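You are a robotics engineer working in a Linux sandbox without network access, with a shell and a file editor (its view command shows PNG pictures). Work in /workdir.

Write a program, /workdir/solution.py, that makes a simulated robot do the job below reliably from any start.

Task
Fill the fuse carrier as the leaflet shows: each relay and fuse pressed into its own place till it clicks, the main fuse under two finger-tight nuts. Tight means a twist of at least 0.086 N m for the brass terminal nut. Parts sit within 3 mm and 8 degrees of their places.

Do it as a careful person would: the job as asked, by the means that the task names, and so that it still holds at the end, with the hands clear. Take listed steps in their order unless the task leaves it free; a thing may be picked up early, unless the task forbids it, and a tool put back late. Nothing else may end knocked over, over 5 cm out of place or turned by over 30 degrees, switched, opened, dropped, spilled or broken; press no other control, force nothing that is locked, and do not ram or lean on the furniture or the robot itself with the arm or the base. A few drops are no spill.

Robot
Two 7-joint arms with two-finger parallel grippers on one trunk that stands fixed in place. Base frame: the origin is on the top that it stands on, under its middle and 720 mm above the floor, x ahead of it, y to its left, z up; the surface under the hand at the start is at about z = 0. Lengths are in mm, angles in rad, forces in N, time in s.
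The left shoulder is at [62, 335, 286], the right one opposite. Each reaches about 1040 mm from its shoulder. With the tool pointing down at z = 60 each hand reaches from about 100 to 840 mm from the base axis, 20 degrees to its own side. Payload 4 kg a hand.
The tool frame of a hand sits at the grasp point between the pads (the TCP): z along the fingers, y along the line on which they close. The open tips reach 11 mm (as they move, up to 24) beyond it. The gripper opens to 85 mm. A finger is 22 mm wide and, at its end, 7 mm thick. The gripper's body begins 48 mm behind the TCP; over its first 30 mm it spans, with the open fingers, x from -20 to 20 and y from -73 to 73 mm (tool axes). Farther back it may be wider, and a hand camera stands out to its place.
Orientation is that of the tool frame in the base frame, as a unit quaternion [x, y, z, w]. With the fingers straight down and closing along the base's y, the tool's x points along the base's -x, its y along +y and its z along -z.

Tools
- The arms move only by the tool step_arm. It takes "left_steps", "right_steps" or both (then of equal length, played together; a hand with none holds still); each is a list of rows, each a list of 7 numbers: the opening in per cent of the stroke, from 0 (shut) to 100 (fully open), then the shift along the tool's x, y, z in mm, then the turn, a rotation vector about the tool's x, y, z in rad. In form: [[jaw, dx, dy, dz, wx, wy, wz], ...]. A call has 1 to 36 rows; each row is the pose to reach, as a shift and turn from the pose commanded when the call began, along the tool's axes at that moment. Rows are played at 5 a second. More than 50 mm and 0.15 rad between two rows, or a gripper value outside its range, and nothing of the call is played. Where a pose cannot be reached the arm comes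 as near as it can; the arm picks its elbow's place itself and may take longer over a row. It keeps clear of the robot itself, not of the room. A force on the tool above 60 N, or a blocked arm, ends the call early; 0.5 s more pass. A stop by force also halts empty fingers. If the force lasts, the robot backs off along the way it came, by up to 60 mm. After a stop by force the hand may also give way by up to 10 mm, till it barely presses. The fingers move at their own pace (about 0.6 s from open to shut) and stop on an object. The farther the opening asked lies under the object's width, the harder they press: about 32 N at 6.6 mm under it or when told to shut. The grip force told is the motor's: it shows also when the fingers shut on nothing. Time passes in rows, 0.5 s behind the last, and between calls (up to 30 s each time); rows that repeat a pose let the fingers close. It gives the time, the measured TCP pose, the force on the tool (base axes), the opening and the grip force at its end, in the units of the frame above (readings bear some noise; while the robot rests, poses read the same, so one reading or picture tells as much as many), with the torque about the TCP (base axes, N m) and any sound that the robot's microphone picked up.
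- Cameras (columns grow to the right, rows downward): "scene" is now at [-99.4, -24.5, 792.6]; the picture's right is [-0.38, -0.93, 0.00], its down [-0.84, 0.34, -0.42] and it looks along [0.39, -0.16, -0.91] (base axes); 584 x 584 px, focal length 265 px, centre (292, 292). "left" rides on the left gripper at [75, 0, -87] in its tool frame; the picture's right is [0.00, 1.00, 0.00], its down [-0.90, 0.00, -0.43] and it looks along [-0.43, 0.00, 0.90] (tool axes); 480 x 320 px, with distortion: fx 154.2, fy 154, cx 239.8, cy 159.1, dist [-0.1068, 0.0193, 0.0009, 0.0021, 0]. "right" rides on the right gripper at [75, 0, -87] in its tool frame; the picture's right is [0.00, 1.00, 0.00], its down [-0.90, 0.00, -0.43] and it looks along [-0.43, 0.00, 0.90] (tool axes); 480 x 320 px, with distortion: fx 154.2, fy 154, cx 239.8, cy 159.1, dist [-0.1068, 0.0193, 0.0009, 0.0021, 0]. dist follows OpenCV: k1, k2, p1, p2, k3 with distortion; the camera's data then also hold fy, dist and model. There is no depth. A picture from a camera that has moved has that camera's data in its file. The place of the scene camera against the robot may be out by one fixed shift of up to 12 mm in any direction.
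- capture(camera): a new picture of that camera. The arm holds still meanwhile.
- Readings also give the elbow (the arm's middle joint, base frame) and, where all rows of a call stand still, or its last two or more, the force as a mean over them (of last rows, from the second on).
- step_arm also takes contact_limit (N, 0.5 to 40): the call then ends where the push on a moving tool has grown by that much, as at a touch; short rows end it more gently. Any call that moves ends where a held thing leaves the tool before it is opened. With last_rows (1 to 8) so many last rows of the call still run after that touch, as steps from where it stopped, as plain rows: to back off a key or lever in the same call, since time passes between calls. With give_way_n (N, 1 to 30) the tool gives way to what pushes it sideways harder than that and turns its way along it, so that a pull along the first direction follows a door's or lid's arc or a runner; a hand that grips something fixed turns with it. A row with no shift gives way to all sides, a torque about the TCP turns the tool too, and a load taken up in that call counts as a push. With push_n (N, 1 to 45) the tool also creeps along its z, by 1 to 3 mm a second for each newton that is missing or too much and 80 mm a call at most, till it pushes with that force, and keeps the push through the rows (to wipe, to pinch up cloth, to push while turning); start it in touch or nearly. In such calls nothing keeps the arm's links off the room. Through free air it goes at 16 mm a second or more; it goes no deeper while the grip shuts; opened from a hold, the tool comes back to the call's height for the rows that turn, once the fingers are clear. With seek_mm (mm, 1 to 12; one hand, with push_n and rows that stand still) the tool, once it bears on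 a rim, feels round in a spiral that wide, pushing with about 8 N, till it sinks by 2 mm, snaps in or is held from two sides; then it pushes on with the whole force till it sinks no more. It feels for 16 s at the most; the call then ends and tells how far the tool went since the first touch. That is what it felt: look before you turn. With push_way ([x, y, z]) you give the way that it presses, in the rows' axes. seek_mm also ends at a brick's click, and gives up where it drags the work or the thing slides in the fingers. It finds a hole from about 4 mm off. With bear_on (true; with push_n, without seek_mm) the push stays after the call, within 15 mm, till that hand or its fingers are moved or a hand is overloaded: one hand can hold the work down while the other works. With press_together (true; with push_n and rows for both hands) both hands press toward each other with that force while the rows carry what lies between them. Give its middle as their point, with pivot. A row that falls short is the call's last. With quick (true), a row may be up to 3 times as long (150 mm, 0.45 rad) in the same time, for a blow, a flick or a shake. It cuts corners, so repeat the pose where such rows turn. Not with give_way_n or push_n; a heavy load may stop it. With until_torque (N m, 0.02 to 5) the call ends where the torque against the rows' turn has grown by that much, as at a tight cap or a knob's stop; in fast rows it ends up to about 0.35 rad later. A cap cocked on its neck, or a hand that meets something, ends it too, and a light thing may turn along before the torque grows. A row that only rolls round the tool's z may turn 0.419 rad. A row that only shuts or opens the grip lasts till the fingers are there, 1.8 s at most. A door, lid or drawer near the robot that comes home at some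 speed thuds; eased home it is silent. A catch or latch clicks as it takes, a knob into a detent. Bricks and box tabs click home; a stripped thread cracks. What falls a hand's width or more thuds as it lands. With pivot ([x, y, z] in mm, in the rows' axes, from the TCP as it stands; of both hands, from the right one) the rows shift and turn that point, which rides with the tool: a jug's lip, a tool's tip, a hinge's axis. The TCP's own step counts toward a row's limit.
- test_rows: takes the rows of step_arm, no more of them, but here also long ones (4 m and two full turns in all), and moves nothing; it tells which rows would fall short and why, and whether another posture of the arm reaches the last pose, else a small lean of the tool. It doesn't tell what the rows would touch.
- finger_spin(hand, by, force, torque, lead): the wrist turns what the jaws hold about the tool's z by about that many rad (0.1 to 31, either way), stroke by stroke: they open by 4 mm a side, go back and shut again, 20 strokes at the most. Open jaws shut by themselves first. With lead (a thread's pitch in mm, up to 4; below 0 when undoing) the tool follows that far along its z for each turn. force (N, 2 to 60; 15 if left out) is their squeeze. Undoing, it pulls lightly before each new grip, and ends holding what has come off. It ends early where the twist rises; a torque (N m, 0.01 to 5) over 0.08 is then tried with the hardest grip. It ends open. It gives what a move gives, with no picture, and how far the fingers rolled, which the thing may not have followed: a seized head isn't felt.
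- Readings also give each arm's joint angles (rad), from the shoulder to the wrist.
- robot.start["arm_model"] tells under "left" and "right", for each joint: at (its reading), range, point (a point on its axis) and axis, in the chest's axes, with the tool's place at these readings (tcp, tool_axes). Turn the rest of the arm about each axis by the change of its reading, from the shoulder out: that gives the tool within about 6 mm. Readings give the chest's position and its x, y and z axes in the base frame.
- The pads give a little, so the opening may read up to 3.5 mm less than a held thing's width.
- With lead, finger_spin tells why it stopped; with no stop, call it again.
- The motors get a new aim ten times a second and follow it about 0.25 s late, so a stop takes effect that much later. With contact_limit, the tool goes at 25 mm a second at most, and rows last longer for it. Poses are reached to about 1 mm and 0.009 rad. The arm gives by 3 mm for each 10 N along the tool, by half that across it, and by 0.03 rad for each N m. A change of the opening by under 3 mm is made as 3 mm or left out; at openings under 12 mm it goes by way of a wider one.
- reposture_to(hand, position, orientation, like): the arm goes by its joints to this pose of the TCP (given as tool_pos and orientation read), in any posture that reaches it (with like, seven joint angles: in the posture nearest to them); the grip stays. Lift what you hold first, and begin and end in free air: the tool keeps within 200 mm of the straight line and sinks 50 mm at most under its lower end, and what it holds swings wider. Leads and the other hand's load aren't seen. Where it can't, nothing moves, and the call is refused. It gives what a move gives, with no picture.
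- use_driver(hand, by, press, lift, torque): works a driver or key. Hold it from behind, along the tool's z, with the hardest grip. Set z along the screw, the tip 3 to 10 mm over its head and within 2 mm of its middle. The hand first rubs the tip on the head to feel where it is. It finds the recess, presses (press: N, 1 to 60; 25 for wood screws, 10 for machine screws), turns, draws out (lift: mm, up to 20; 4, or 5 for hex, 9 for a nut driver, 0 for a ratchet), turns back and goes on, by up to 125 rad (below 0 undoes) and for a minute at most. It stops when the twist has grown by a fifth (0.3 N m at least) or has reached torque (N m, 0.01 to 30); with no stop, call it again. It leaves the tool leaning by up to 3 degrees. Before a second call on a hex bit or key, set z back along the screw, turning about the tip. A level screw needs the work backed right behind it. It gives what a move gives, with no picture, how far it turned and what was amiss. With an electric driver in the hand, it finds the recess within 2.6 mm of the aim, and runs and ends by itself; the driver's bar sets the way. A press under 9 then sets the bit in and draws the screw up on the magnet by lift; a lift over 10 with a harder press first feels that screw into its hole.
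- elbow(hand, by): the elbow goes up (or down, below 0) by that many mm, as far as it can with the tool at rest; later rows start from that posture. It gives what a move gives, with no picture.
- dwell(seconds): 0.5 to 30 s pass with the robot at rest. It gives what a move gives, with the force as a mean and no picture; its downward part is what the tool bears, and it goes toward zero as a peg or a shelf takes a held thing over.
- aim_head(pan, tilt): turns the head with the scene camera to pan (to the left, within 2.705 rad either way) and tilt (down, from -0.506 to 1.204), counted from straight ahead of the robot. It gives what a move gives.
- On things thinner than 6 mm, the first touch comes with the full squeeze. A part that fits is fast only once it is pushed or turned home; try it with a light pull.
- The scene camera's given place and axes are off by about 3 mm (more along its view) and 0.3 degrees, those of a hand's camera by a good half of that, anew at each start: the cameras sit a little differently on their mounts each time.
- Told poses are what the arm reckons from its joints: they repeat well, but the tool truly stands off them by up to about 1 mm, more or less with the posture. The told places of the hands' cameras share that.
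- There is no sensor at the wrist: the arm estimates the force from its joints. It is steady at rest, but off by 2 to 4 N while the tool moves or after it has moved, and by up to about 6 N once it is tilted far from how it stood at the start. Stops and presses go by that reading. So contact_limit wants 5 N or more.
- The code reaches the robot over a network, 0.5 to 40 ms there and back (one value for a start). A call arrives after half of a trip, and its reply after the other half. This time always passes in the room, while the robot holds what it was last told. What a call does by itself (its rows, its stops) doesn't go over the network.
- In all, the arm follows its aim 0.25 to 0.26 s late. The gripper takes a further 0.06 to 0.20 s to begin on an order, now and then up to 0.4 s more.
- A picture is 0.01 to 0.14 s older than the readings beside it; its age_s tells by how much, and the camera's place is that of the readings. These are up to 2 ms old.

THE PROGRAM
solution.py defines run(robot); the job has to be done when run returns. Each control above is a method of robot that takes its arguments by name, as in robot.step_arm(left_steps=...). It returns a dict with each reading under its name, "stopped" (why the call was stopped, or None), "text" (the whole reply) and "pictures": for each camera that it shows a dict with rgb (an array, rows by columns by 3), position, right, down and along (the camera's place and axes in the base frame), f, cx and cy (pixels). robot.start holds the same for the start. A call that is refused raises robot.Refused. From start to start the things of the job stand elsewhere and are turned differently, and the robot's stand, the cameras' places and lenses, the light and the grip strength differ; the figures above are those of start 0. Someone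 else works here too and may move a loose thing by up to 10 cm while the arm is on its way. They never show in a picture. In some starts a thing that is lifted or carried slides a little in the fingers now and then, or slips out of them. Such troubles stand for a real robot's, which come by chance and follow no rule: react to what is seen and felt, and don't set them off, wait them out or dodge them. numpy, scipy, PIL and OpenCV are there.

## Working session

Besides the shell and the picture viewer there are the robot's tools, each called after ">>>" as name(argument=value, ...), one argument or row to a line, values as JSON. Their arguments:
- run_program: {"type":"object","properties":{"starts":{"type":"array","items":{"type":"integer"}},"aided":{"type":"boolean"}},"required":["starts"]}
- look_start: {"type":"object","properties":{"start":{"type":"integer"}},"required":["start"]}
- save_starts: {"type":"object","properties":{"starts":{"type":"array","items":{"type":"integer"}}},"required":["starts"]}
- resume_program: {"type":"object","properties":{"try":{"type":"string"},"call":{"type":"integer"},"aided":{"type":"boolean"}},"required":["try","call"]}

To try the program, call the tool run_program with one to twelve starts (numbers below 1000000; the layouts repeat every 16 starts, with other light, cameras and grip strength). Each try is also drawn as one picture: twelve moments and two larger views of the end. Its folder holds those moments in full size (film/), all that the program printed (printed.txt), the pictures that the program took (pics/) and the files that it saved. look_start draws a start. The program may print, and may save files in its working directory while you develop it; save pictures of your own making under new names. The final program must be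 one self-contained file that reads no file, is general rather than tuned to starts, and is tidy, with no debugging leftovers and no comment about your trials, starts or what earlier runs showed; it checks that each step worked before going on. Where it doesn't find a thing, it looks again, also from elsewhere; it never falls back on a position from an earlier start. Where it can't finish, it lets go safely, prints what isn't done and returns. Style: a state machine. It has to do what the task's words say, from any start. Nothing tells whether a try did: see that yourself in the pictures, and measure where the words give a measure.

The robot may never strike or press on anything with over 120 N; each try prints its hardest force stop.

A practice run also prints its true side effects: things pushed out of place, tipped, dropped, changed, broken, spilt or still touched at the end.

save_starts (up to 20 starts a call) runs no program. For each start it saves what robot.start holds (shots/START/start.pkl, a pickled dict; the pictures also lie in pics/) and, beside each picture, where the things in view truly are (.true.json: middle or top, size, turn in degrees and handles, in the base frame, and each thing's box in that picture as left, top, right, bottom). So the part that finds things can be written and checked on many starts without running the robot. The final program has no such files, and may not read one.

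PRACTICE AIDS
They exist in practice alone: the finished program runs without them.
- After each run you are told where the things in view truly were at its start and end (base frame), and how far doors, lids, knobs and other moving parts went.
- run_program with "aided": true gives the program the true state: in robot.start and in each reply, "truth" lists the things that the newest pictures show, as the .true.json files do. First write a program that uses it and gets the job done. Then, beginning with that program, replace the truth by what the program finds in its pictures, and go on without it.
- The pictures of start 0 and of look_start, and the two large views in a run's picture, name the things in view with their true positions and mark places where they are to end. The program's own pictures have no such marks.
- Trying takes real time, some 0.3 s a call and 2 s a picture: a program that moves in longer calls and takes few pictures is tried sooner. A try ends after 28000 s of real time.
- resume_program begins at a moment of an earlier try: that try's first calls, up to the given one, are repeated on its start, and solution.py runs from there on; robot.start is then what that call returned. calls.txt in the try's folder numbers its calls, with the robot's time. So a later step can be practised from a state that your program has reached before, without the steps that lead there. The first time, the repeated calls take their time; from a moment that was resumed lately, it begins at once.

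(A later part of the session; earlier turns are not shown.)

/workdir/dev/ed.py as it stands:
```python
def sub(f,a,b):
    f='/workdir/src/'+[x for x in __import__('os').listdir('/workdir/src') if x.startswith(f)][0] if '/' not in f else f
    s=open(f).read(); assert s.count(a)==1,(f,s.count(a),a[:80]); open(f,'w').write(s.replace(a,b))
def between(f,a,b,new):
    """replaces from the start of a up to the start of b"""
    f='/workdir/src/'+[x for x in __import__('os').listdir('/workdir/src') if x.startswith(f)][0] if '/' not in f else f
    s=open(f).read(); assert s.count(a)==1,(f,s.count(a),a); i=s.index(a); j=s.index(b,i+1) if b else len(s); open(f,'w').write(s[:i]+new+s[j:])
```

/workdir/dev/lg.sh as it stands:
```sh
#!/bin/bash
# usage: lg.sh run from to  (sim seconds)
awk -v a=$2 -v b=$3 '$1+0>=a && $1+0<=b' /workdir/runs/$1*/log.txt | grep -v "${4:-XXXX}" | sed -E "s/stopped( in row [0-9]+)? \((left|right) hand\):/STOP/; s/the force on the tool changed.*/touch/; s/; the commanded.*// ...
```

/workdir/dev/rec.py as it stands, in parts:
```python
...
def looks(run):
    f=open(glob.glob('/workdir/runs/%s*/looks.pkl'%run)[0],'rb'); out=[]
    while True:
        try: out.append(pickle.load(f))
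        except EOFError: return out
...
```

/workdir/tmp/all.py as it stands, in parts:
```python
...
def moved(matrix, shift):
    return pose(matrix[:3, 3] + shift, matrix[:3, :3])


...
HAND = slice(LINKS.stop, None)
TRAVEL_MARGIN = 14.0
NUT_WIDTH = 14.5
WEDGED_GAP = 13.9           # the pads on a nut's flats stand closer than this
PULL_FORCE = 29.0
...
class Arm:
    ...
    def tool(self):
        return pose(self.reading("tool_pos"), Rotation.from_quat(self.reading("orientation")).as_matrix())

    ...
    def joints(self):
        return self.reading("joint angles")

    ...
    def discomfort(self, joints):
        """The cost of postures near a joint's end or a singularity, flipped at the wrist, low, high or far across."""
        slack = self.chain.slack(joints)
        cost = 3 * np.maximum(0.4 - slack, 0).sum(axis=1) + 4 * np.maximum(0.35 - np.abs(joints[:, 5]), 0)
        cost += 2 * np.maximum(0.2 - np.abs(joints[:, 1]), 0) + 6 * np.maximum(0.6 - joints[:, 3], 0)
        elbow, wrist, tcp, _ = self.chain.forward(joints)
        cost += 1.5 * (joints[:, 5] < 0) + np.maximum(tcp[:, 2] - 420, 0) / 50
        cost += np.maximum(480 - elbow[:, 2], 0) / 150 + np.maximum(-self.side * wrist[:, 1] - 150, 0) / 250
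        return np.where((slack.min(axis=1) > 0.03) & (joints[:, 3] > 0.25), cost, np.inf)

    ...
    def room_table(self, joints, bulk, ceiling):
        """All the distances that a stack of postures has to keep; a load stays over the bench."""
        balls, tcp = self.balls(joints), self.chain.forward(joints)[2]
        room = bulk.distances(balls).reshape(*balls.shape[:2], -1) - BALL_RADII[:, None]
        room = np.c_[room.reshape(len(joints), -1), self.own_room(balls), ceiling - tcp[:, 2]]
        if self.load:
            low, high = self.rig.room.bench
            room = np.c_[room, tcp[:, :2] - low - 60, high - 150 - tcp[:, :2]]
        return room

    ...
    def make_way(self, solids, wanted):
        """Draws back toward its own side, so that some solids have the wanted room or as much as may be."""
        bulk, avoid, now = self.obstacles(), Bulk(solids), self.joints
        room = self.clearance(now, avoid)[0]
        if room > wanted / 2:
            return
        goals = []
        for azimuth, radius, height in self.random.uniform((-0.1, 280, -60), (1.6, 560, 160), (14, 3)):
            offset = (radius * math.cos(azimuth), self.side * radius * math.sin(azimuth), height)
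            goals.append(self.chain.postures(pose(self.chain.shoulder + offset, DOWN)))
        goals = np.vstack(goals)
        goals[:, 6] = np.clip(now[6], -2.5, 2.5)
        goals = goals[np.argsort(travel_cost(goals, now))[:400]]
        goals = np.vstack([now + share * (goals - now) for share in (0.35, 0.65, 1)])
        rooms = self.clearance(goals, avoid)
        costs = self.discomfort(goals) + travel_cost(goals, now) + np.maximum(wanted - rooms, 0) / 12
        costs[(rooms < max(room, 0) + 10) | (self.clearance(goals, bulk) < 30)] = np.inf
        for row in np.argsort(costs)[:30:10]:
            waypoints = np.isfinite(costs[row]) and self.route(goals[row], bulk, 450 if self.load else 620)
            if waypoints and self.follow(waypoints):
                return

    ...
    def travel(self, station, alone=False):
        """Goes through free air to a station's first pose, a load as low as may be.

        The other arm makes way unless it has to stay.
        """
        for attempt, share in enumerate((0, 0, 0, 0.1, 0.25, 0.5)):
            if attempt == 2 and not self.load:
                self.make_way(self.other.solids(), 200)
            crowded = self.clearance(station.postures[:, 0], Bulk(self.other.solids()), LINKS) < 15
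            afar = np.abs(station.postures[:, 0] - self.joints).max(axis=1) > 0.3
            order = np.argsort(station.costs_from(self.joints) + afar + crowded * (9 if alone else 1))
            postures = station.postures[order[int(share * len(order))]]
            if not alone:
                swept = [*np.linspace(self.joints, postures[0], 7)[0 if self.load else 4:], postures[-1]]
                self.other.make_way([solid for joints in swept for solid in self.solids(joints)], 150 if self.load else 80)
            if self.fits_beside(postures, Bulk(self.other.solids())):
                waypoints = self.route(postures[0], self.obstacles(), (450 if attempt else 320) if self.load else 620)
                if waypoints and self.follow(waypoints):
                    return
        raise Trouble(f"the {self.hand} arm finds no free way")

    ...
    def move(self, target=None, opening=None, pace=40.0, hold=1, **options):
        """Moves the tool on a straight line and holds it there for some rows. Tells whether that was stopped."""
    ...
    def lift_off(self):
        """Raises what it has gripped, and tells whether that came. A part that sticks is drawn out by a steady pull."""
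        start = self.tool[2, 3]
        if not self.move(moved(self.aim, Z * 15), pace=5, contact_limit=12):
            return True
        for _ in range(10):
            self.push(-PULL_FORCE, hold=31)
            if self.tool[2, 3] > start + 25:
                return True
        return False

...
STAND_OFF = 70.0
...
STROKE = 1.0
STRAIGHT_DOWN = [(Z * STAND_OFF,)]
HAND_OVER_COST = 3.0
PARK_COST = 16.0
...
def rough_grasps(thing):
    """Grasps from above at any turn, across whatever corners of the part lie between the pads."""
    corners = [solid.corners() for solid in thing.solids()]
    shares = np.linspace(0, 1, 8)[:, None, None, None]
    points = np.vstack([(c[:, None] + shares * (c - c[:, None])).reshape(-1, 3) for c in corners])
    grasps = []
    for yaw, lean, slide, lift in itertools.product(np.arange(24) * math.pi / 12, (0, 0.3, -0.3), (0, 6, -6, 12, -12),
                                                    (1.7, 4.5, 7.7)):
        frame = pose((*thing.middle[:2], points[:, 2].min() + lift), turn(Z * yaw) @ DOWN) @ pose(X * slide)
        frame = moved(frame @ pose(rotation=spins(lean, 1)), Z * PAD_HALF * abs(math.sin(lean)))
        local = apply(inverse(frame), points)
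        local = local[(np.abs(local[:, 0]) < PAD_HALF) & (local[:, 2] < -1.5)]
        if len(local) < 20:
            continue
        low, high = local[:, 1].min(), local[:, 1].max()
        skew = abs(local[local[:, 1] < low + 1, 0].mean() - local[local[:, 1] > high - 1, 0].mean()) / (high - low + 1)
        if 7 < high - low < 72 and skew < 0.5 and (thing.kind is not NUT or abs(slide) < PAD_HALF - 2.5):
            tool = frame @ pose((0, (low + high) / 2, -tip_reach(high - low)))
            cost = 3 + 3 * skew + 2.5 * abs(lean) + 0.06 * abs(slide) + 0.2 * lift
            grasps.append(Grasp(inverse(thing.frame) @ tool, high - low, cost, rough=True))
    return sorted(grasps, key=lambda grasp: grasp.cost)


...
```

```bash
cd /workdir && cat src/40_parts.py
```

```text
# ---------------------------------------------------------------- finding the parts

# Colours as shares of red, green and blue, after the picture is balanced on the bench's top.
TOP_TONE = np.array([0.787, 1.0, 0.796], np.float32)
SHARES = {"red": (0.68, 0.17, 0.15), "orange": (0.595, 0.305, 0.1), "brass": (0.485, 0.375, 0.14),
          "yellow": (0.495, 0.41, 0.095), "green": (0.195, 0.555, 0.25), "blue": (0.14, 0.28, 0.58),
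          "pink": (0.425, 0.262, 0.313)}
PLAIN = ("black", "grey")


def hue_and_strength(shares):
    """Polar coordinates of colours about a point between grey and the top's green."""
    shares = np.asarray(shares, np.float32)
    red, green, blue = np.moveaxis(shares - np.float32((0.322, 0.354, 0.324)), -1, 0)
    a, b = (2 * red - green - blue) / math.sqrt(6), (green - blue) / math.sqrt(2)
    return np.arctan2(b, a), np.hypot(a, b)


class Tints:
    """What each pixel of a view says for and against the parts' materials."""

    def __init__(self, view, top_colour):
        tone = view.rgb * (TOP_TONE / top_colour)
        soft = cv2.GaussianBlur(tone, (0, 0), 0.6) + 0.03
        shares = soft / soft.sum(axis=2, keepdims=True)
        self.hue, self.strength = hue_and_strength(shares)
        green, light = shares[..., 1] - 1 / 3, tone.mean(axis=2)
        weight = ((np.abs(green - 0.05) < 0.028) & (self.strength < 0.09) & (light > 0.4) & (view.bare > 0))

        def nearby(values, usual):
            sums = [cv2.GaussianBlur(cv2.resize(image, None, fx=0.25, fy=0.25, interpolation=cv2.INTER_AREA), (0, 0), 4)
                    for image in (values * weight, weight.astype(np.float32))]
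            return cv2.resize((sums[0] + 0.01 * usual) / (sums[1] + 0.01), light.shape[::-1])

        self.light = light / nearby(light, TOP_TONE.mean())
        self.whiteness = tone.min(axis=2)
        self.vivid = ramp(self.strength, 0.06, 0.12)
        green = green / nearby(green, 0.052)
        self.glaring_green = ramp(green * np.minimum(self.light, 1.6), 1.5, 2.0) * ramp(green, 1.0, 1.3)
        self.top = (ramp(green, 0.25, 0.75) * ramp(self.light, 0.25, 0.45) * ramp(self.light, 1.7, 1.3)
                    * ramp(self.strength, 0.17, 0.1) * (1 - self.glaring_green))
        self.free, self.bare = view.free.astype(np.float32), (view.bare | view.rack_top).astype(np.float32)
        wooden = self.hue[(view.rack > 0) & (np.abs(self.hue - 0.46) < 0.15) & (self.strength > 0.1)]
        wooden = ramp(np.abs(self.hue - (np.median(wooden) if len(wooden) > 200 else 0.46)), 0.12, 0.06)
        self.wood = view.rack * np.where(view.rack_top, wooden * ramp(self.strength, 0.36, 0.3),
                                         np.maximum(wooden, ramp(self.strength, 0.22, 0.16)))
        root = cv2.GaussianBlur(np.sqrt(tone + 0.02), (0, 0), 0.5)
        self.slopes = [cv2.Sobel(root, -1, *way, ksize=1) / 2 for way in ((1, 0), (0, 1))]
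        self.cache = {}

    def own(self, colour):
        """How surely each pixel has a colour."""
        if colour in PLAIN:
            return (1 - self.top) * (1 - self.vivid) * self.bare
        off = np.abs(wrap(self.hue - hue_and_strength(SHARES[colour])[0]))
        own = ramp(off, 0.36, 0.2) * self.vivid
        if colour == "green":
            own = np.maximum(own * ramp(self.strength, 0.1, 0.17), ramp(off, 0.6, 0.4) * self.glaring_green)
        if colour in ("orange", "brass", "yellow"):
            own *= 1 - self.wood
        if colour == "blue":
            own *= np.maximum(self.bare, ramp(self.strength, 0.17, 0.22))
        return own * self.free

    def evidence(self, colour):
        """Two channels from -1 to 1: for a body of a colour, and for metal or white."""
        if colour not in self.cache:
            own, pale = self.own(colour), (1 - self.top) * (1 - self.vivid)
            other = 0.3 * self.free * (self.vivid if colour in PLAIN else 1)
            against = self.top * self.free
            if colour == "brass":
                own = np.maximum(own, 0.8 * pale * ramp(self.light, 1.2, 1.6) * self.bare)
            body = own - (1 - own) * np.maximum(against, other)
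            metal = 0.7 * (pale * self.bare - np.maximum(against, self.vivid * self.free) * (1 - pale))
            self.cache[colour] = np.dstack([body, metal]).astype(np.float32)
        return self.cache[colour]


PAINTS = {"body": (255, 0), "print": (255, 0), "metal": (0, 255), "cap": (0, 255), "hole": (0, 0)}


@functools.lru_cache(maxsize=None)
def paint_list(kind):
    solids = kind.solids + kind.marks
    corners = [solid.corners() for solid in solids]
    return solids, np.vstack(corners), np.cumsum([0] + [len(c) for c in corners])


def paint(view, kind, frame):
    """How a part would show: its cover of the pixels by body and by metal, and where that patch begins."""
    solids, corners, ends = paint_list(kind)
    pixels = view.project(apply(frame, corners))
    low = np.floor(pixels.min(axis=0)).astype(int) - 1
    width, height = np.minimum(np.ceil(pixels.max(axis=0)).astype(int) + 2 - low, 200)
    fine = np.round(((pixels - low + 0.5) * 4 - 0.5) * 4).astype(np.int32)
    canvas = np.zeros((4 * height, 4 * width, 2), np.uint8)
    eye = (view.eye - frame[:3, 3]) @ frame[:3, :3]

    def layer(i):
        """The body lies at 0; what sticks out of a face is before or behind it as that face is seen or not."""
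        centre = solids[i].frame[:3, 3]
        if i == 0:
            return 0
        axis = np.abs((centre - solids[0].frame[:3, 3]) / (solids[0].half + solids[0].radius)).argmax()
        outward = np.sign(centre[axis] - solids[0].frame[axis, 3])
        before = outward * (eye[axis] - solids[0].frame[axis, 3]) > solids[0].half[axis] + solids[0].radius * (axis < 2)
        return i if before else i - len(solids)

    for i in sorted(range(len(solids)), key=layer):
        cv2.fillConvexPoly(canvas, cv2.convexHull(fine[ends[i]:ends[i + 1]]), PAINTS[solids[i].material], shift=2)
    return cv2.resize(canvas, (width, height), interpolation=cv2.INTER_AREA).astype(np.float32) / 255, low


def patch(image, low, shape):
    """A piece of an image, with zeros beyond its border."""
    out = np.zeros(tuple(shape[:2]) + image.shape[2:], np.float32)
    x0, y0 = np.maximum(low, 0)
    x1, y1 = np.minimum(low + shape[1::-1], image.shape[1::-1])
    if x1 > x0 and y1 > y0:
        out[y0 - low[1]:y1 - low[1], x0 - low[0]:x1 - low[0]] = image[y0:y1, x0:x1]
    return out


def support(views, kind, colour, frame):
    """The evidence for a part in a frame, and the most that the views could give, both in pixels."""
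    total = most = 0.0
    for view in views:
        cover, low = paint(view, kind, frame)
        total += float((cover * patch(view.tints.evidence(colour), low, cover.shape)).sum())
        most += float((cover[..., 0] * patch(view.tints.free, low, cover.shape)).sum()
                      + 0.4 * (cover[..., 1] * patch(view.tints.bare, low, cover.shape)).sum())
    return total, most


@functools.lru_cache(maxsize=None)
def edge_list(kind):
    """Points on a part's edges, with the edges' directions and the normals of the faces that meet there."""
    rows = []
    for solid in kind.solids + kind.marks:
        centre, half = solid.frame[:3, 3], solid.half
        if solid.radius:
            for out, side in itertools.product(spins(np.arange(18) * math.pi / 9, 2)[:, 0], (Z, -Z)):
                inward = -1 if solid.material == "hole" else 1
                rows.append((centre + solid.radius * out + half * side, np.cross(Z, out), inward * out, side))
            continue
        for axis, one, two in itertools.product(range(3), (1, -1), (1, -1)):
            along, a, b = np.roll(np.eye(3), -axis, axis=0) * [[1], [one], [two]]
            count = int(half[axis] / (1.3 if half.min() > 2 else 2.2))
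            rows += [(centre + half * (a + b + along * (2 * k + 1 - count) / count), along, a, b) for k in range(count)]
    return np.array(rows).transpose(1, 0, 2)


def edge_gauge(views, kind, frame):
    """A function that tells, for frames near a given one, how sharply the views show a part's edges (0 to 1)."""
    points, ways, ones, twos = edge_list(kind)
    body, probes = Bulk(kind.solids), []
    for view in views:
        sight = apply(inverse(frame), view.eye) - points
        sight /= np.linalg.norm(sight, axis=1, keepdims=True)
        seen = np.maximum((sight * ones).sum(axis=1), (sight * twos).sum(axis=1)) > 0.03
        seen &= (body.distance(points + np.array([1, 3, 6, 10, 15, 22])[:, None, None] * sight) > 0).all(axis=0)
        seen &= view.shows(apply(frame, points))
        run = view.project(apply(frame, points + ways)) - view.project(apply(frame, points))
        if seen.any():
            probes.append((view, points[seen], (run / (np.linalg.norm(run, axis=1, keepdims=True) + 0.05))[seen]))

    def sharpness(trial):
        values = []
        for view, local, run in probes:
            across, down = (view.sample(slope, apply(trial, local)[None], cv2.INTER_CUBIC)[0] for slope in view.tints.slopes)
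            step = np.linalg.norm(across * run[:, 1:] - down * run[:, :1], axis=1)
            values.append(step / (step + 0.12))
        return float(np.concatenate(values).mean()) if values else 0.0

    return sharpness


@functools.lru_cache(maxsize=None)
def relay_print():
    """The stripe and the "12 V" on a relay's top at a pixel to the millimetre; rows go with x, columns with y."""
    canvas = np.zeros((280, 260), np.uint8)
    for stroke in ([(206, 184), (189, 194), (189, 134)], [(91, 194), (65, 134), (39, 194)],
                   [(163, 182), (153, 193), (136, 193), (129, 176), (162, 136), (125, 136)]):
        cv2.polylines(canvas, [np.array(stroke)], False, 255, 13)
    cv2.rectangle(canvas, (16, 24), (242, 73), 255, -1)
    return cv2.GaussianBlur(cv2.resize(canvas, (26, 28), interpolation=cv2.INTER_AREA).astype(np.float32), (0, 0), 0.8)


def print_match(views, kind, frame, play=7):
    """The views' votes for the print on a relay's top, each 0.2 at the most; a bare face votes against it.

    A print that shows aside from its place, within some play, counts for less.
    """
    top, votes = frame @ pose(Z * (RELAY.high[2] + 0.5)), 0.0
    points = level_grid(top, np.arange(-13.5 - play, 14 + play), np.arange(-12.5 - play, 13 + play))
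    aside = np.maximum(np.hypot(*np.mgrid[-play:play + 1, -play:play + 1]) - 1, 0)
    for view in views if kind is RELAY else ():
        sight = ramp(unit(view.eye - top[:3, 3]) @ top[:3, 2] / view.scale(top[:3, 3]), 0.2, 0.55)
        seen = sight > 0 and view.shows(points)
        if sight > 0 and seen[play:-play, play:-play].mean() > 0.65:
            white = view.sample(view.tints.whiteness, points)
            white = np.log(cv2.GaussianBlur(np.where(seen, white, np.median(white[seen])), (0, 0), 0.6) + 0.05)
            stripe, text = (cv2.matchTemplate(white[a:b + 2 * play, 1:-1], relay_print()[a:b, 1:-1], cv2.TM_CCOEFF_NORMED)
                            for a, b in ((1, 10), (12, 23)))
            match = np.minimum(cv2.dilate(stripe, np.ones((3, 3))) - 0.1, text)
            votes += 0.2 * sight * max((np.minimum((match - 0.4) / 0.3, 1) - 0.08 * aside).max(), -0.6)
    return votes


def gauge(views, thing, frame):
    """A function that rates frames near a given one by a part's edges and colours."""
    sharpness, size = edge_gauge(views, thing.kind, frame), max(support(views, *thing.sort, thing.frame)[1], 1)
    return lambda trial: sharpness(trial) + 0.25 * support(views, *thing.sort, trial)[0] / size


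def turns_of(thing):
    """The frames in which a part's body takes up about the same room as now; the present one comes first."""
    core, size = pose((thing.kind.low + thing.kind.high) / 2), thing.kind.high - thing.kind.low
    rotations = sorted(Rotation.create_group("O").as_matrix().round(), key=np.trace, reverse=True)
    return [thing.frame @ core @ pose(rotation=rotation) @ inverse(core) for rotation in rotations
            if np.abs(np.abs(rotation) @ size - size).max() < 2.5]


def best_turn(views, thing, frames):
    """Of frames that fit a part's body alike, the one that pins, cap and print bear out; in doubt the first."""
    def rate(frame):
        habit = 0.02 * (frame[:3, 2] @ frames[0][:3, 2] > 0.9) + 0.02 * (frame is frames[0])
        return gauge(views, thing, frame)(frame) + print_match(views, thing.kind, frame) + habit

    return max(frames, key=rate)


def resting_frames(kind, ground):
    """The turns in which a part may lie on a level top, each with its height and the index of that way to lie."""
    for index, up in enumerate(kind.rests):
        rotation = turn_onto(up, Z)
        height = -(kind.corners @ up).min()
        if ground == RACK_HEIGHT and kind is BLADE and up[2] > 0:
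            height = kind.seat
        half_turn = abs(up[2]) > 0.5 or kind is MAIN
        yaws = [0] if kind is NUT and half_turn else np.arange(12 if half_turn else 24) * math.pi / 12
        for yaw in yaws:
            yield index, pose(Z * (ground + height), turn(Z * yaw) @ rotation)


def ground_under(view, pixel, room):
    """Where the ray of a pixel meets the top that it shows."""
    for frame, half in room.tops():
        point = view.hit(pixel, frame[2, 3] + 6)
        if (np.abs(apply(inverse(frame), point)[:2]) < half - 3).all():
            return frame[2, 3]
    return 0.0


def guesses(view, pixel, ground, sort):
    """The best frame of a sort of part near a pixel for each way that it may lie, with its evidence."""
    kind, colour = sort
    evidence, best = view.tints.evidence(colour), {}
    for index, frame in resting_frames(kind, ground):
        core = apply(frame, (kind.low + kind.high) / 2)
        centre = view.hit(pixel, core[2])
        frame = moved(frame, centre - core)
        cover, low = paint(view, kind, frame)
        play = math.ceil(7 / view.scale(centre))
        field = patch(evidence, low - play, np.add(cover.shape[:2], 2 * play))
        match = cv2.matchTemplate(field, cover, cv2.TM_CCORR)
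        if match.max() > best.get(index, (0,))[0]:
            shift = np.array(np.unravel_index(match.argmax(), match.shape)[::-1]) - play
            best[index] = (match.max(), moved(frame, view.hit(pixel + shift, core[2]) - centre))
    return [(value * (0.9 if index else 1), index, frame) for index, (value, frame) in best.items()]


def settled(views, sort, frame):
    """Refines the frame of a part that lies flat, by its colours."""
    def frame_at(v):
        return twisted(moved(frame, (v[0], v[1], 0)), Z * v[2])

    return frame_at(climb(lambda v: support(views, *sort, frame_at(v))[0], np.zeros(3), (1.5, 1.5, 0.1), 2)[0])


def sharpen(views, thing, props):
    """Refines a lying part's frame by its edges and rates it. Near one of the props it may lean or lie higher."""
    kind, frame = thing.kind, thing.frame
    if kind is RELAY:
        frame = best_turn(views, thing, [other for other in turns_of(thing) if (other[2, 2] > 0.7) == (frame[2, 2] > 0.7)])
    ground, rating = apply(frame, kind.corners)[:, 2].min(), gauge(views, thing, frame)
    ray = thing.middle - np.mean([view.eye for view in views], axis=0)

    def frame_at(v):
        x, y, yaw, lift, *lean = np.pad(v, (0, 6 - len(v)))
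        trial = twisted(twisted(moved(frame, (x, y, 0)), Z * yaw), (*lean, 0))
        return moved(trial, ray / ray[2] * (ground + abs(lift) - apply(trial, kind.corners)[:, 2].min()))

    def score(v):
        stray = 0.005 * abs(v[3]) + 0.04 * math.hypot(*v[4:]) if len(v) > 3 else 0
        return rating(frame_at(v)) - stray

    best = climb(score, np.zeros(3), (0.8, 0.8, 0.06), 3)[0]
    if props.distance(apply(frame, kind.corners)).min() < 4:
        leans = itertools.product((0, 0.25, -0.25, 0.5, -0.5), repeat=2)
        starts = [(*best, 0, *lean) for lean in leans] + [(*best, lift, 0, 0) for lift in (6, 12, 18)]
        best = max((climb(score, start, (0.8, 0.8, 0.06, 1.5, 0.1, 0.1), 3) for start in
                    sorted(starts, key=score)[-2:]), key=lambda result: result[1])[0]
    thing.frame = frame_at(best)
    return score(best) + print_match(views, kind, thing.frame)


def colours_of(view, blob):
    """The colours that a blob of pixels may have, each with a weight."""
    tints = view.tints
    strength = tints.strength[blob]
    if np.median(tints.vivid[blob]) < 0.5:
        light = np.median(tints.light[blob])
        return {"black": ramp(light, 1.7, 0.7) ** 0.5, "grey": ramp(light, 0.55, 0.95) ** 0.5}
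    sound = strength >= np.percentile(strength, 60)
    hue = np.angle((strength * np.exp(1j * tints.hue[blob]))[sound].sum())
    return {colour: 1 - (wrap(hue - hue_and_strength(shares)[0]) / 0.55) ** 2 for colour, shares in SHARES.items()}


def identify(views, blob, room):
    """The parts and ways to lie that a blob of the first view may show, the best first."""
    view = views[0]
    depth = cv2.distanceTransform(blob.astype(np.uint8), cv2.DIST_L2, 3)
    pixel = np.array(ndimage.center_of_mass(np.maximum(depth - 0.6 * depth.max(), 0))[::-1])
    weights, ground = colours_of(view, blob), ground_under(view, pixel, room)
    sorts = [sort for sort in room.wanted() if weights.get(sort[1], 0) > 0.5]
    ranked = sorted(((value * weights[sort[1]], index, sort, frame) for sort in sorts
                     for value, index, frame in guesses(view, pixel, ground, sort)), key=lambda guess: -guess[0])
    things = []
    for rough, index, sort, frame in ranked[:3 + len(views)]:
        if rough > 0.65 * ranked[0][0]:
            frame = settled(views, sort, frame)
            total, most = support(views, *sort, frame)
            things.append(Thing(*sort, frame, total / max(most, 1)))
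            things[-1].weight = total * weights[sort[1]] * (0.9 if index else 1)
    things.sort(key=lambda thing: -thing.weight)
    for thing in things:
        thing.others, thing.blur = sorts, view.scale(thing.middle)
    return things if things and things[0].merit > 0.4 else []


def blobs_in(view, room):
    """Masks of the patches that may be loose parts, the most vivid colours first, each with its place."""
    tints = view.tints
    clear = 1 - view.cover(room.fitted_solids() + placed(STUDS, room.carrier) + placed([SHEET], room.leaflet), 2.5)
    for colours, least in ((("green",), 70), (("blue",), 70), (("red", "pink"), 70), (("yellow", "brass"), 60),
                           (("orange",), 70), (("black",), 380)):
        mask = (np.max([tints.own(colour) for colour in colours], axis=0) > 0.5) & (clear > 0)
        mask = cv2.morphologyEx(mask.astype(np.uint8), cv2.MORPH_CLOSE, np.ones((3, 3), np.uint8))
        count, labels, stats, centres = cv2.connectedComponentsWithStats(mask)
        for i in np.nonzero(stats[1:, 4] > 8)[0] + 1:
            place = view.hit(centres[i], 6)
            if room.on_bench(place, 0) and least < stats[i, 4] * view.scale(place) ** 2 < 9000:
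                yield labels == i, place


def sees_well(view, places, mask=None):
    """Which places on the bench a view shows from above, near enough and with their surroundings."""
    around = np.asarray(places)[..., None, :] + [(14, 0, 0), (-14, 0, 0), (0, 14, 0), (0, -14, 0)]
    return (view.slant(places) < 0.9) & (view.scale(places) < 2.9) & view.shows(around, mask).all(axis=-1)


def take_stock(view, room):
    """Brings the list of loose parts up to date with a view."""
    taken = np.zeros_like(view.free)
    for thing in list(room.loose):
        total, most = support([view], *thing.sort, thing.frame)
        if sees_well(view, thing.middle, view.bare) and (total < 0.2 * most or view.scale(thing.middle) < 0.7 * thing.blur):
            room.loose.remove(thing)
        else:
            taken |= view.cover(thing.solids(), 4)
    for blob, place in blobs_in(view, room):
        for _ in range(2):
            rest = blob & (taken == 0)
            if rest.sum() < 0.35 * blob.sum() or not sees_well(view, place):
                break
            found = identify([view], rest, room)
            if not found:
                break
            room.loose.append(found[0])
            taken |= view.cover(found[0].solids(), 4)


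def examine(views, thing, room):
    """What two near views show at the place of a loose part, or None."""
    for view, second in (views, views[::-1]):
        others = view.cover([solid for other in room.loose if other is not thing for solid in other.solids()], 0)
        near = view.cover([disc(*thing.middle[:2], 22, thing.middle[2] - 8, thing.middle[2] + 14)], 0) > others
        blobs = [blob & (others == 0) for blob, _ in blobs_in(view, room) if (blob & near).sum() > 0.25 * blob.sum()]
        for blob in sorted(blobs, key=lambda blob: -(view.tints.own(thing.colour) * blob * near).sum())[:2]:
            found = identify([view, second], blob, room)
            if found:
                props, most = Bulk(room.solids(but=thing)[1:]), found[0].weight
                return max((one for one in found if one.weight > 0.7 * most),
                           key=lambda one: sharpen(views, one, props) + 0.6 * one.weight / most)
    return None


def judge_shade(views, thing, wanted):
    """Lets the views vote on whether a relay is black or grey. Glare and shadow, which mislead, keep a vote small."""
    points = level_grid(pose(thing.top), *[np.arange(-8, 9, 2)] * 2)
    lights = [np.percentile(view.sample(view.tints.light, points), 30) for view in views if view.shows(points).all()]
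    thing.shade += float((np.clip((np.array(lights) - 1.04) / 0.38, -1, 1) ** 3).sum())
    if (RELAY, PLAIN[thing.shade > 0]) in wanted:
        thing.colour = PLAIN[thing.shade > 0]


def held_frame(views, thing, tool, gap):
    """Where a held part sits. It is taken to be where it was, unless the views clearly show otherwise.

    It may lie another way round, or have slid and swung between the pads. One view can't tell a slide along its ray.
    """
    size = thing.kind.high - thing.kind.low
    turns = [frame for frame in turns_of(thing) if abs(np.abs(tool[:3, 1] @ frame[:3, :3]) @ size - gap) < 1]
    frame = best_turn(views, thing, turns) if turns and thing.kind not in (MAIN, NUT) else thing.frame
    rating, pivot = gauge(views, thing, frame), apply(tool, Z * (tip_reach(gap) - 5))
    ways = tool[:3, ::2].T if len(views) > 1 else np.array([unit(np.cross(tool[:3, 1], thing.middle - views[0].eye))])

    def frame_at(v):
        swing = turn(tool[:3, 1] * v[0] / 25)
        return pose(pivot + swing @ (frame[:3, 3] - pivot) + np.array(v[1:]) @ ways, swing @ frame[:3, :3])

    def score(v):
        return rating(frame_at(v)) + print_match(views, thing.kind, frame_at(v)) - 0.003 * np.linalg.norm(v)

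    steps = np.ones(len(ways) + 1)
    starts = sorted(itertools.product((0, -5, 5, -10, 10), *[(0, -2.5, 2.5, -5, 5)] * len(ways)), key=score)[-3:]
    best, top = max((climb(score, start, steps, 3) for start in starts), key=lambda result: result[1])
    unmoved = max(map(score, itertools.product((0, -1.2, 1.2), repeat=len(steps))))
    return frame_at(best) if top > unmoved + 0.03 else frame
```

```bash
cd /workdir && cat > dev/z1.py <<'EOF'
import glob,numpy as np,sys
for f in sorted(glob.glob('/workdir/runs/%s*/joints.txt'%sys.argv[1])):
    out=f.split('/')[3]
    for h in ('left','right'):
        q=np.array([eval(l.split(';')[3]) for l in open(f) if l.split(';')[1]==h]); q0=np.array([eval(l.split(';')[2]) for l in open(f) if l.split(';')[1]==h])[0]
        out+=' | %s start %s n%d |j1|>1.7 %.2f j2<0 %.2f j6<0 %.2f'%(h[0],q0[:3].round(1).tolist(),len(q),(abs(q[:,0])>1.7).mean(),(q[:,1]<0).mean(),(q[:,5]<0).mean())
    print(out)
EOF
python3 dev/z1.py 020; for r in runs/020_*; do echo $r $(grep -E " R [lr] 0 \[ *-" $r/log.txt | sed -E 's/.* R ([lr]) 0 \[ *(-[0-9]+).*/\2/' | sort -n | head -3) n=$(grep -cE " R [lr] 0 \[ *-" $r/log.txt); done
```

```text
020_start120 | l start [-0.1, 0.2, -0.5] n128 |j1|>1.7 0.20 j2<0 0.35 j6<0 0.03 | r start [-0.4, 0.6, -1.2] n152 |j1|>1.7 0.03 j2<0 0.10 j6<0 0.00
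020_start39 | l start [0.7, 0.5, -0.0] n81 |j1|>1.7 0.02 j2<0 0.04 j6<0 0.00 | r start [0.2, 0.2, 0.7] n114 |j1|>1.7 0.05 j2<0 0.22 j6<0 0.00
020_start41 | l start [0.0, 0.2, -0.4] n123 |j1|>1.7 0.02 j2<0 0.04 j6<0 0.00 | r start [-0.7, 0.6, -1.4] n167 |j1|>1.7 0.02 j2<0 0.09 j6<0 0.00
020_start43 | l start [-0.4, 0.6, -1.2] n144 |j1|>1.7 0.06 j2<0 0.08 j6<0 0.00 | r start [-0.6, 0.6, -1.2] n172 |j1|>1.7 0.08 j2<0 0.23 j6<0 0.01
020_start44 | l start [0.9, 0.5, -0.1] n123 |j1|>1.7 0.00 j2<0 0.00 j6<0 0.02 | r start [-0.3, 0.3, 0.4] n101 |j1|>1.7 0.14 j2<0 0.15 j6<0 0.00
020_start47 | l start [-0.5, 0.6, -1.2] n88 |j1|>1.7 0.14 j2<0 0.26 j6<0 0.00 | r start [-0.4, 0.5, -1.0] n71 |j1|>1.7 0.04 j2<0 0.24 j6<0 0.00
020_start48 | l start [0.4, 0.7, -0.3] n120 |j1|>1.7 0.06 j2<0 0.12 j6<0 0.11 | r start [0.5, 0.5, 1.0] n98 |j1|>1.7 0.14 j2<0 0.22 j6<0 0.00
020_start49 | l start [0.3, 0.4, 0.8] n125 |j1|>1.7 0.08 j2<0 0.15 j6<0 0.00 | r start [0.7, 0.3, -0.1] n120 |j1|>1.7 0.03 j2<0 0.03 j6<0 0.00
020_start50 | l start [0.4, 0.7, -0.3] n129 |j1|>1.7 0.00 j2<0 0.02 j6<0 0.06 | r start [0.5, 0.3, 1.0] n133 |j1|>1.7 0.02 j2<0 0.08 j6<0 0.00
020_start52 | l start [0.8, 0.6, 0.1] n112 |j1|>1.7 0.02 j2<0 0.00 j6<0 0.00 | r start [0.0, 0.1, 0.5] n135 |j1|>1.7 0.19 j2<0 0.21 j6<0 0.00
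020_start53 | l start [0.9, 0.6, 0.1] n119 |j1|>1.7 0.05 j2<0 0.00 j6<0 0.11 | r start [0.5, 0.3, 1.1] n134 |j1|>1.7 0.18 j2<0 0.28 j6<0 0.00
020_start54 | l start [0.2, 0.4, -0.4] n257 |j1|>1.7 0.09 j2<0 0.13 j6<0 0.00 | r start [0.5, 0.5, 1.0] n254 |j1|>1.7 0.06 j2<0 0.09 j6<0 0.00
runs/020_start120 n=0
runs/020_start39 n=0
runs/020_start41 n=0
runs/020_start43 n=0
runs/020_start44 n=0
runs/020_start47 n=0
runs/020_start48 n=0
runs/020_start49 n=0
runs/020_start50 n=0
runs/020_start52 n=0
runs/020_start53 n=0
runs/020_start54 n=0
```

```bash
cd /workdir && cat src/20_chain.py; cat dev/many.sh; python3 - <<'EOF'
exec(open('/workdir/dev/rec.py').read())
for run in ('020_start48','020_start47','020_start54'):
    L=looks(run); r=L[-1]; print(r['room'][0].tolist(), r['room'][1][:3,3], r['room'][2][:3,3])
EOF
```

```text
# ---------------------------------------------------------------- arm kinematics

class Chain:
    """Closed-form kinematics of one arm; the first joint is the free parameter."""

    FIRST_JOINT = np.arange(-2.8, 2.81, 0.14)
    FLIP = np.diag([-1.0, -1.0, 1.0])

    def __init__(self, model, chest):
        points = np.array(model["point"] + [model["tcp"]], float)
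        axes = np.array(model["axis"], float)
        for i, angle in enumerate(model["at"]):
            back = turn(-unit(axes[i]) * angle)
            points[i + 1:] = (points[i + 1:] - points[i]) @ back.T + points[i]
            axes[i + 1:] = axes[i + 1:] @ back.T
        self.sign = np.sign(axes.sum(axis=1))
        self.range = np.array(model["range"], float)
        self.shoulder = np.array([*points[0, :2], points[1, 2]]) + chest
        self.upper, self.fore, self.hand = np.diff(points[[1, 3, 5, 7], 2])
        self.offsets = points[2, 1] - points[0, 1], points[5, 1] - points[2, 1]

    def forward(self, joints):
        """Elbows, wrists, tool positions and tool rotations for a stack of postures."""
        a = np.atleast_2d(joints) * self.sign
        r = spins(a[:, 0], 2) @ spins(a[:, 1], 1)
        elbow = self.shoulder + r[:, :, 1] * self.offsets[0]
        r = r @ spins(a[:, 2], 2)
        elbow = elbow + r @ [0, self.offsets[1], self.upper]
        r = r @ spins(a[:, 3], 1)
        wrist = elbow + r[:, :, 2] * self.fore
        r = r @ spins(a[:, 4], 2) @ spins(a[:, 5], 1) @ spins(a[:, 6], 2) @ self.FLIP
        return elbow, wrist, wrist + r[:, :, 2] * self.hand, r

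    def postures(self, tool, first=FIRST_JOINT):
        """All postures within the joints' ranges that reach a tool pose."""
        a1 = np.tile(first * self.sign[0], 2)
        side = np.repeat([1.0, -1.0], len(first))
        u = (tool[:3, 3] - self.hand * tool[:3, 2] - self.shoulder) @ spins(a1, 2) - self.offsets[0] * Y
        c4 = ((u ** 2).sum(axis=1) - self.offsets[1] ** 2 - self.upper ** 2 - self.fore ** 2)
        c4 /= 2 * self.upper * self.fore
        a4 = np.arccos(np.clip(c4, -1, 1))
        vx, vy, vz = self.fore * np.sin(a4), self.offsets[1], self.upper + self.fore * np.cos(a4)
        rest = vx ** 2 + vy ** 2 - u[:, 1] ** 2
        ok = (rest > 0) & (a4 > self.range[3, 0]) & (a4 < self.range[3, 1])
        if not ok.any():
            return np.zeros((0, 7))
        a1, a4, u, vx, vz, wx = a1[ok], a4[ok], u[ok], vx[ok], vz[ok], side[ok] * np.sqrt(rest[ok])
        a3 = np.arctan2(u[:, 1], wx) - np.arctan2(vy, vx)
        a2 = np.arctan2(u[:, 0], u[:, 2]) - np.arctan2(wx, vz)
        r = spins(a1, 2) @ spins(a2, 1) @ spins(a3, 2) @ spins(a4, 1)
        w = r.transpose(0, 2, 1) @ tool[:3, :3] @ self.FLIP
        a = np.c_[a1, a2, a3, a4, np.arctan2(w[:, 1, 2], w[:, 0, 2]),
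                  np.arccos(np.clip(w[:, 2, 2], -1, 1)), np.arctan2(w[:, 2, 1], -w[:, 2, 0])]
        mirrored = a * [1, 1, 1, 1, 1, -1, 1] + [0, 0, 0, 0, math.pi, 0, math.pi]
        joints = wrap(np.vstack([a, mirrored]) * self.sign)
        return joints[self.slack(joints).min(axis=1) > 0]

    def slack(self, joints):
        """How far each joint is from its nearer end."""
        return np.minimum(joints - self.range[:, 0], self.range[:, 1] - joints)


#!/bin/bash
# usage: many.sh script starts...
sc=$1; shift; export OMP_NUM_THREADS=1
printf '%s\n' "$@" | xargs -P2 -I{} sh -c "timeout 500 python3 /workdir/dev/$sc.py {} > /workdir/tmp/f{}.txt 2>&1"
for s in "$@"; do echo "== $s"; grep -v '^layout' /workdir/tmp/f$s.txt | sed -E 's/(find ){3,}/find* /g; s/ (fuse )?for \([^)]*\)//' | cut -c1-200 | uniq | head -${N:-9}; done
[[-57.42700138583092, -855.23804245683], [742.5729986141691, 489.76195754316996]] [ 272.6 -174.2   42. ] [526.6 -97.7   0. ]
[[-57.30520578422551, -745.8485029522228], [747.6947942157744, 599.1514970477772]] [273.7 -73.8  42. ] [489.7 -90.8   0. ]
[[-57.19215802606823, -739.7332852470224], [742.8078419739318, 600.2667147529776]] [272.8 -73.7  42. ] [509.3 -19.7   0. ]
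```

```bash
cd /workdir && cp -r src tmp/src_020 && cat > tmp/e.py <<'EOF'
exec(open('dev/ed.py').read())
sub('45','''TRAVEL_MARGIN = 14.0
''','''TRAVEL_MARGIN = 14.0
LOW, MIDDLING, HIGH = 320, 450, 620     # ceilings for the tool on its way
''')
sub('45','''        """The cost of postures near a joint's end or a singularity, flipped at the wrist, low, high or far across."""''',
'''        """The cost of postures near a joint's end or a singularity, flipped, low, high, far across or behind."""''')
sub('45','''        cost += 1.5 * (joints[:, 5] < 0) + np.maximum(tcp[:, 2] - 420, 0) / 50
''','''        cost += 1.5 * (joints[:, 5] < 0) + np.maximum(np.abs(joints[:, 0]) - 1.6, 0)
        cost += np.maximum(tcp[:, 2] - 420, 0) / 50 + np.maximum(-tcp[:, 0], 0) / 60
''')
sub('45','''        """All the distances that a stack of postures has to keep; a load stays over the bench."""''',
'''        """All the distances that a stack of postures has to keep. Under a lower ceiling the tool stays over the bench."""''')
sub('45','''        if self.load:
            low, high''','''        if ceiling < HIGH:
            low, high''')
sub('45','bulk, 450 if self.load else 620)','bulk, MIDDLING if self.load else HIGH)')
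sub('45','''        for attempt, share in enumerate((0, 0, 0, 0.1, 0.25, 0.5)):
''','''        for attempt, (share, ceiling) in enumerate(((0, LOW), (0, MIDDLING), (0, MIDDLING), (0.1, MIDDLING),
                                                    (0.25, MIDDLING), (0, HIGH), (0.1, HIGH), (0.5, HIGH))):
''')
sub('45','(450 if attempt else 320) if self.load else 620)','ceiling if self.load else HIGH)')
sub('45','''        """Raises what it has gripped, and tells whether that came. A part that sticks is drawn out by a steady pull."""
        start = self.tool[2, 3]
        if not self.move(moved(self.aim, Z * 15), pace=5, contact_limit=12):''','''        """Raises what it has gripped, and tells whether that came. A part that sticks is drawn out by a steady pull."""
        start = self.tool[2, 3]
        if not self.move(between(self.aim, self.retreat[0], 0.22), pace=5, contact_limit=12):''')
sub('50','''STRAIGHT_DOWN = [(Z * STAND_OFF,)]
''','')
sub('50','''    for yaw, lean, slide, lift in itertools.product(np.arange(24) * math.pi / 12, (0, 0.3, -0.3), (0, 6, -6, 12, -12),
                                                    (1.7, 4.5, 7.7)):''','''    for yaw, lean, slide, lift in itertools.product(np.arange(24) * math.pi / 12, (*leans, *-np.array(leans)),
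                                                    (0, 6, -6, 12, -12), (1.7, 4.5, 7.7)):''')
EOF
python3 tmp/e.py; grep -n "STRAIGHT_DOWN\|rough_grasps" src/*.py dev/*.py | cut -c1-170
```

```text
src/50_plan.py:49:def rough_grasps(thing):
src/50_plan.py:217:            move = self.entry(arm, grasp, frame, STRAIGHT_DOWN, bulk, (14, 9, 5))
src/50_plan.py:231:        return self.best_pick(square, thing.frame, bulk) or self.best_pick(rough_grasps(thing), thing.frame, bulk)
src/50_plan.py:326:            move = self.entry(arm, grasp, frame, STRAIGHT_DOWN, bulk.near(spot, 260), (12,))
```

```bash
cd /workdir && cat runs/020_start43/printed.txt | cut -c1-200; W=230 dev/lg.sh 020_start43 0 9999 | grep -n -E "TROUBLE|STATE (drag|park|done)" | sed -n 8,60p | cut -c1-150
```

```text
red blade fuse for (-35, 35): the red blade fuse has left the fingers
red blade fuse for (-35, 35): the fingers shut at 0 mm, not at 9
red blade fuse for (-35, 35): the fingers shut at 0 mm, not at 9
red blade fuse for (-35, 35): the fingers shut at 0 mm, not at 9
red blade fuse for (-35, 35): the finger tips don't meet the part
red blade fuse for (-35, 35): the fingers shut at 0 mm, not at 9
red blade fuse for (-35, 35): the fingers shut at 0 mm, not at 9
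orange blade fuse for (-35, 12): the orange blade fuse has left the fingers
orange blade fuse for (-35, 12): the fingers shut at 0 mm, not at 9
orange blade fuse for (-35, 12): the fingers shut at 0 mm, not at 9
orange blade fuse for (-35, 12): the fingers shut at 0 mm, not at 9
orange blade fuse for (-35, 12): the finger tips don't meet the part
orange blade fuse for (-35, 12): the fingers shut at 0 mm, not at 9
The carrier is filled.
650: 919.9 STATE done pink cartridge fuse for (45, 119) step 7 cpu 46
704: 992.4 STATE done green cartridge fuse for (0, 119) step 8 cpu 52
755:1051.4 STATE done yellow cartridge fuse for (-45, 119) step 9 cpu 56
813:1119.7 STATE done green blade fuse for (-35, 81) step 10 cpu 59
868:1192.4 STATE done yellow blade fuse for (-35, 58) step 11 cpu 63
920:1255.0 TROUBLE the red blade fuse has left the fingers
955:1304.7 TROUBLE the fingers shut at 0 mm, not at 9
973:1334.5 TROUBLE the fingers shut at 0 mm, not at 9
992:1360.3 TROUBLE the fingers shut at 0 mm, not at 9
1006:1369.7 STATE drag step 12 cpu 91
1010:1378.5 TROUBLE the finger tips dont meet the part
1029:1405.0 TROUBLE the fingers shut at 0 mm, not at 9
1047:1430.4 TROUBLE the fingers shut at 0 mm, not at 9
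1070:1462.7 STATE park step 12 right cpu 107
1131:1559.8 STATE done red blade fuse for (-35, 35) step 12 cpu 119
1151:1582.4 STATE park step 13 right cpu 120
1205:1648.5 TROUBLE the orange blade fuse has left the fingers
1231:1684.1 TROUBLE the fingers shut at 0 mm, not at 9
1250:1715.3 TROUBLE the fingers shut at 0 mm, not at 9
1271:1743.8 TROUBLE the fingers shut at 0 mm, not at 9
1283:1751.4 STATE drag step 13 cpu 140
1287:1760.4 TROUBLE the finger tips dont meet the part
1306:1794.0 TROUBLE the fingers shut at 0 mm, not at 9
1339:1838.8 STATE park step 13 left cpu 150
1405:1943.1 STATE done orange blade fuse for (-35, 12) step 13 cpu 154
1464:2013.1 STATE done yellow blade fuse for (-35, -11) step 14 cpu 158
1485:2039.7 STATE park step 15 left cpu 164
1548:2129.2 STATE done blue blade fuse for (-35, -34) step 15 cpu 172
1604:2198.6 STATE done green blade fuse for (-35, -57) step 16 cpu 177
1673:2283.2 STATE done yellow blade fuse for (-35, 58) step 11 cpu 183
```

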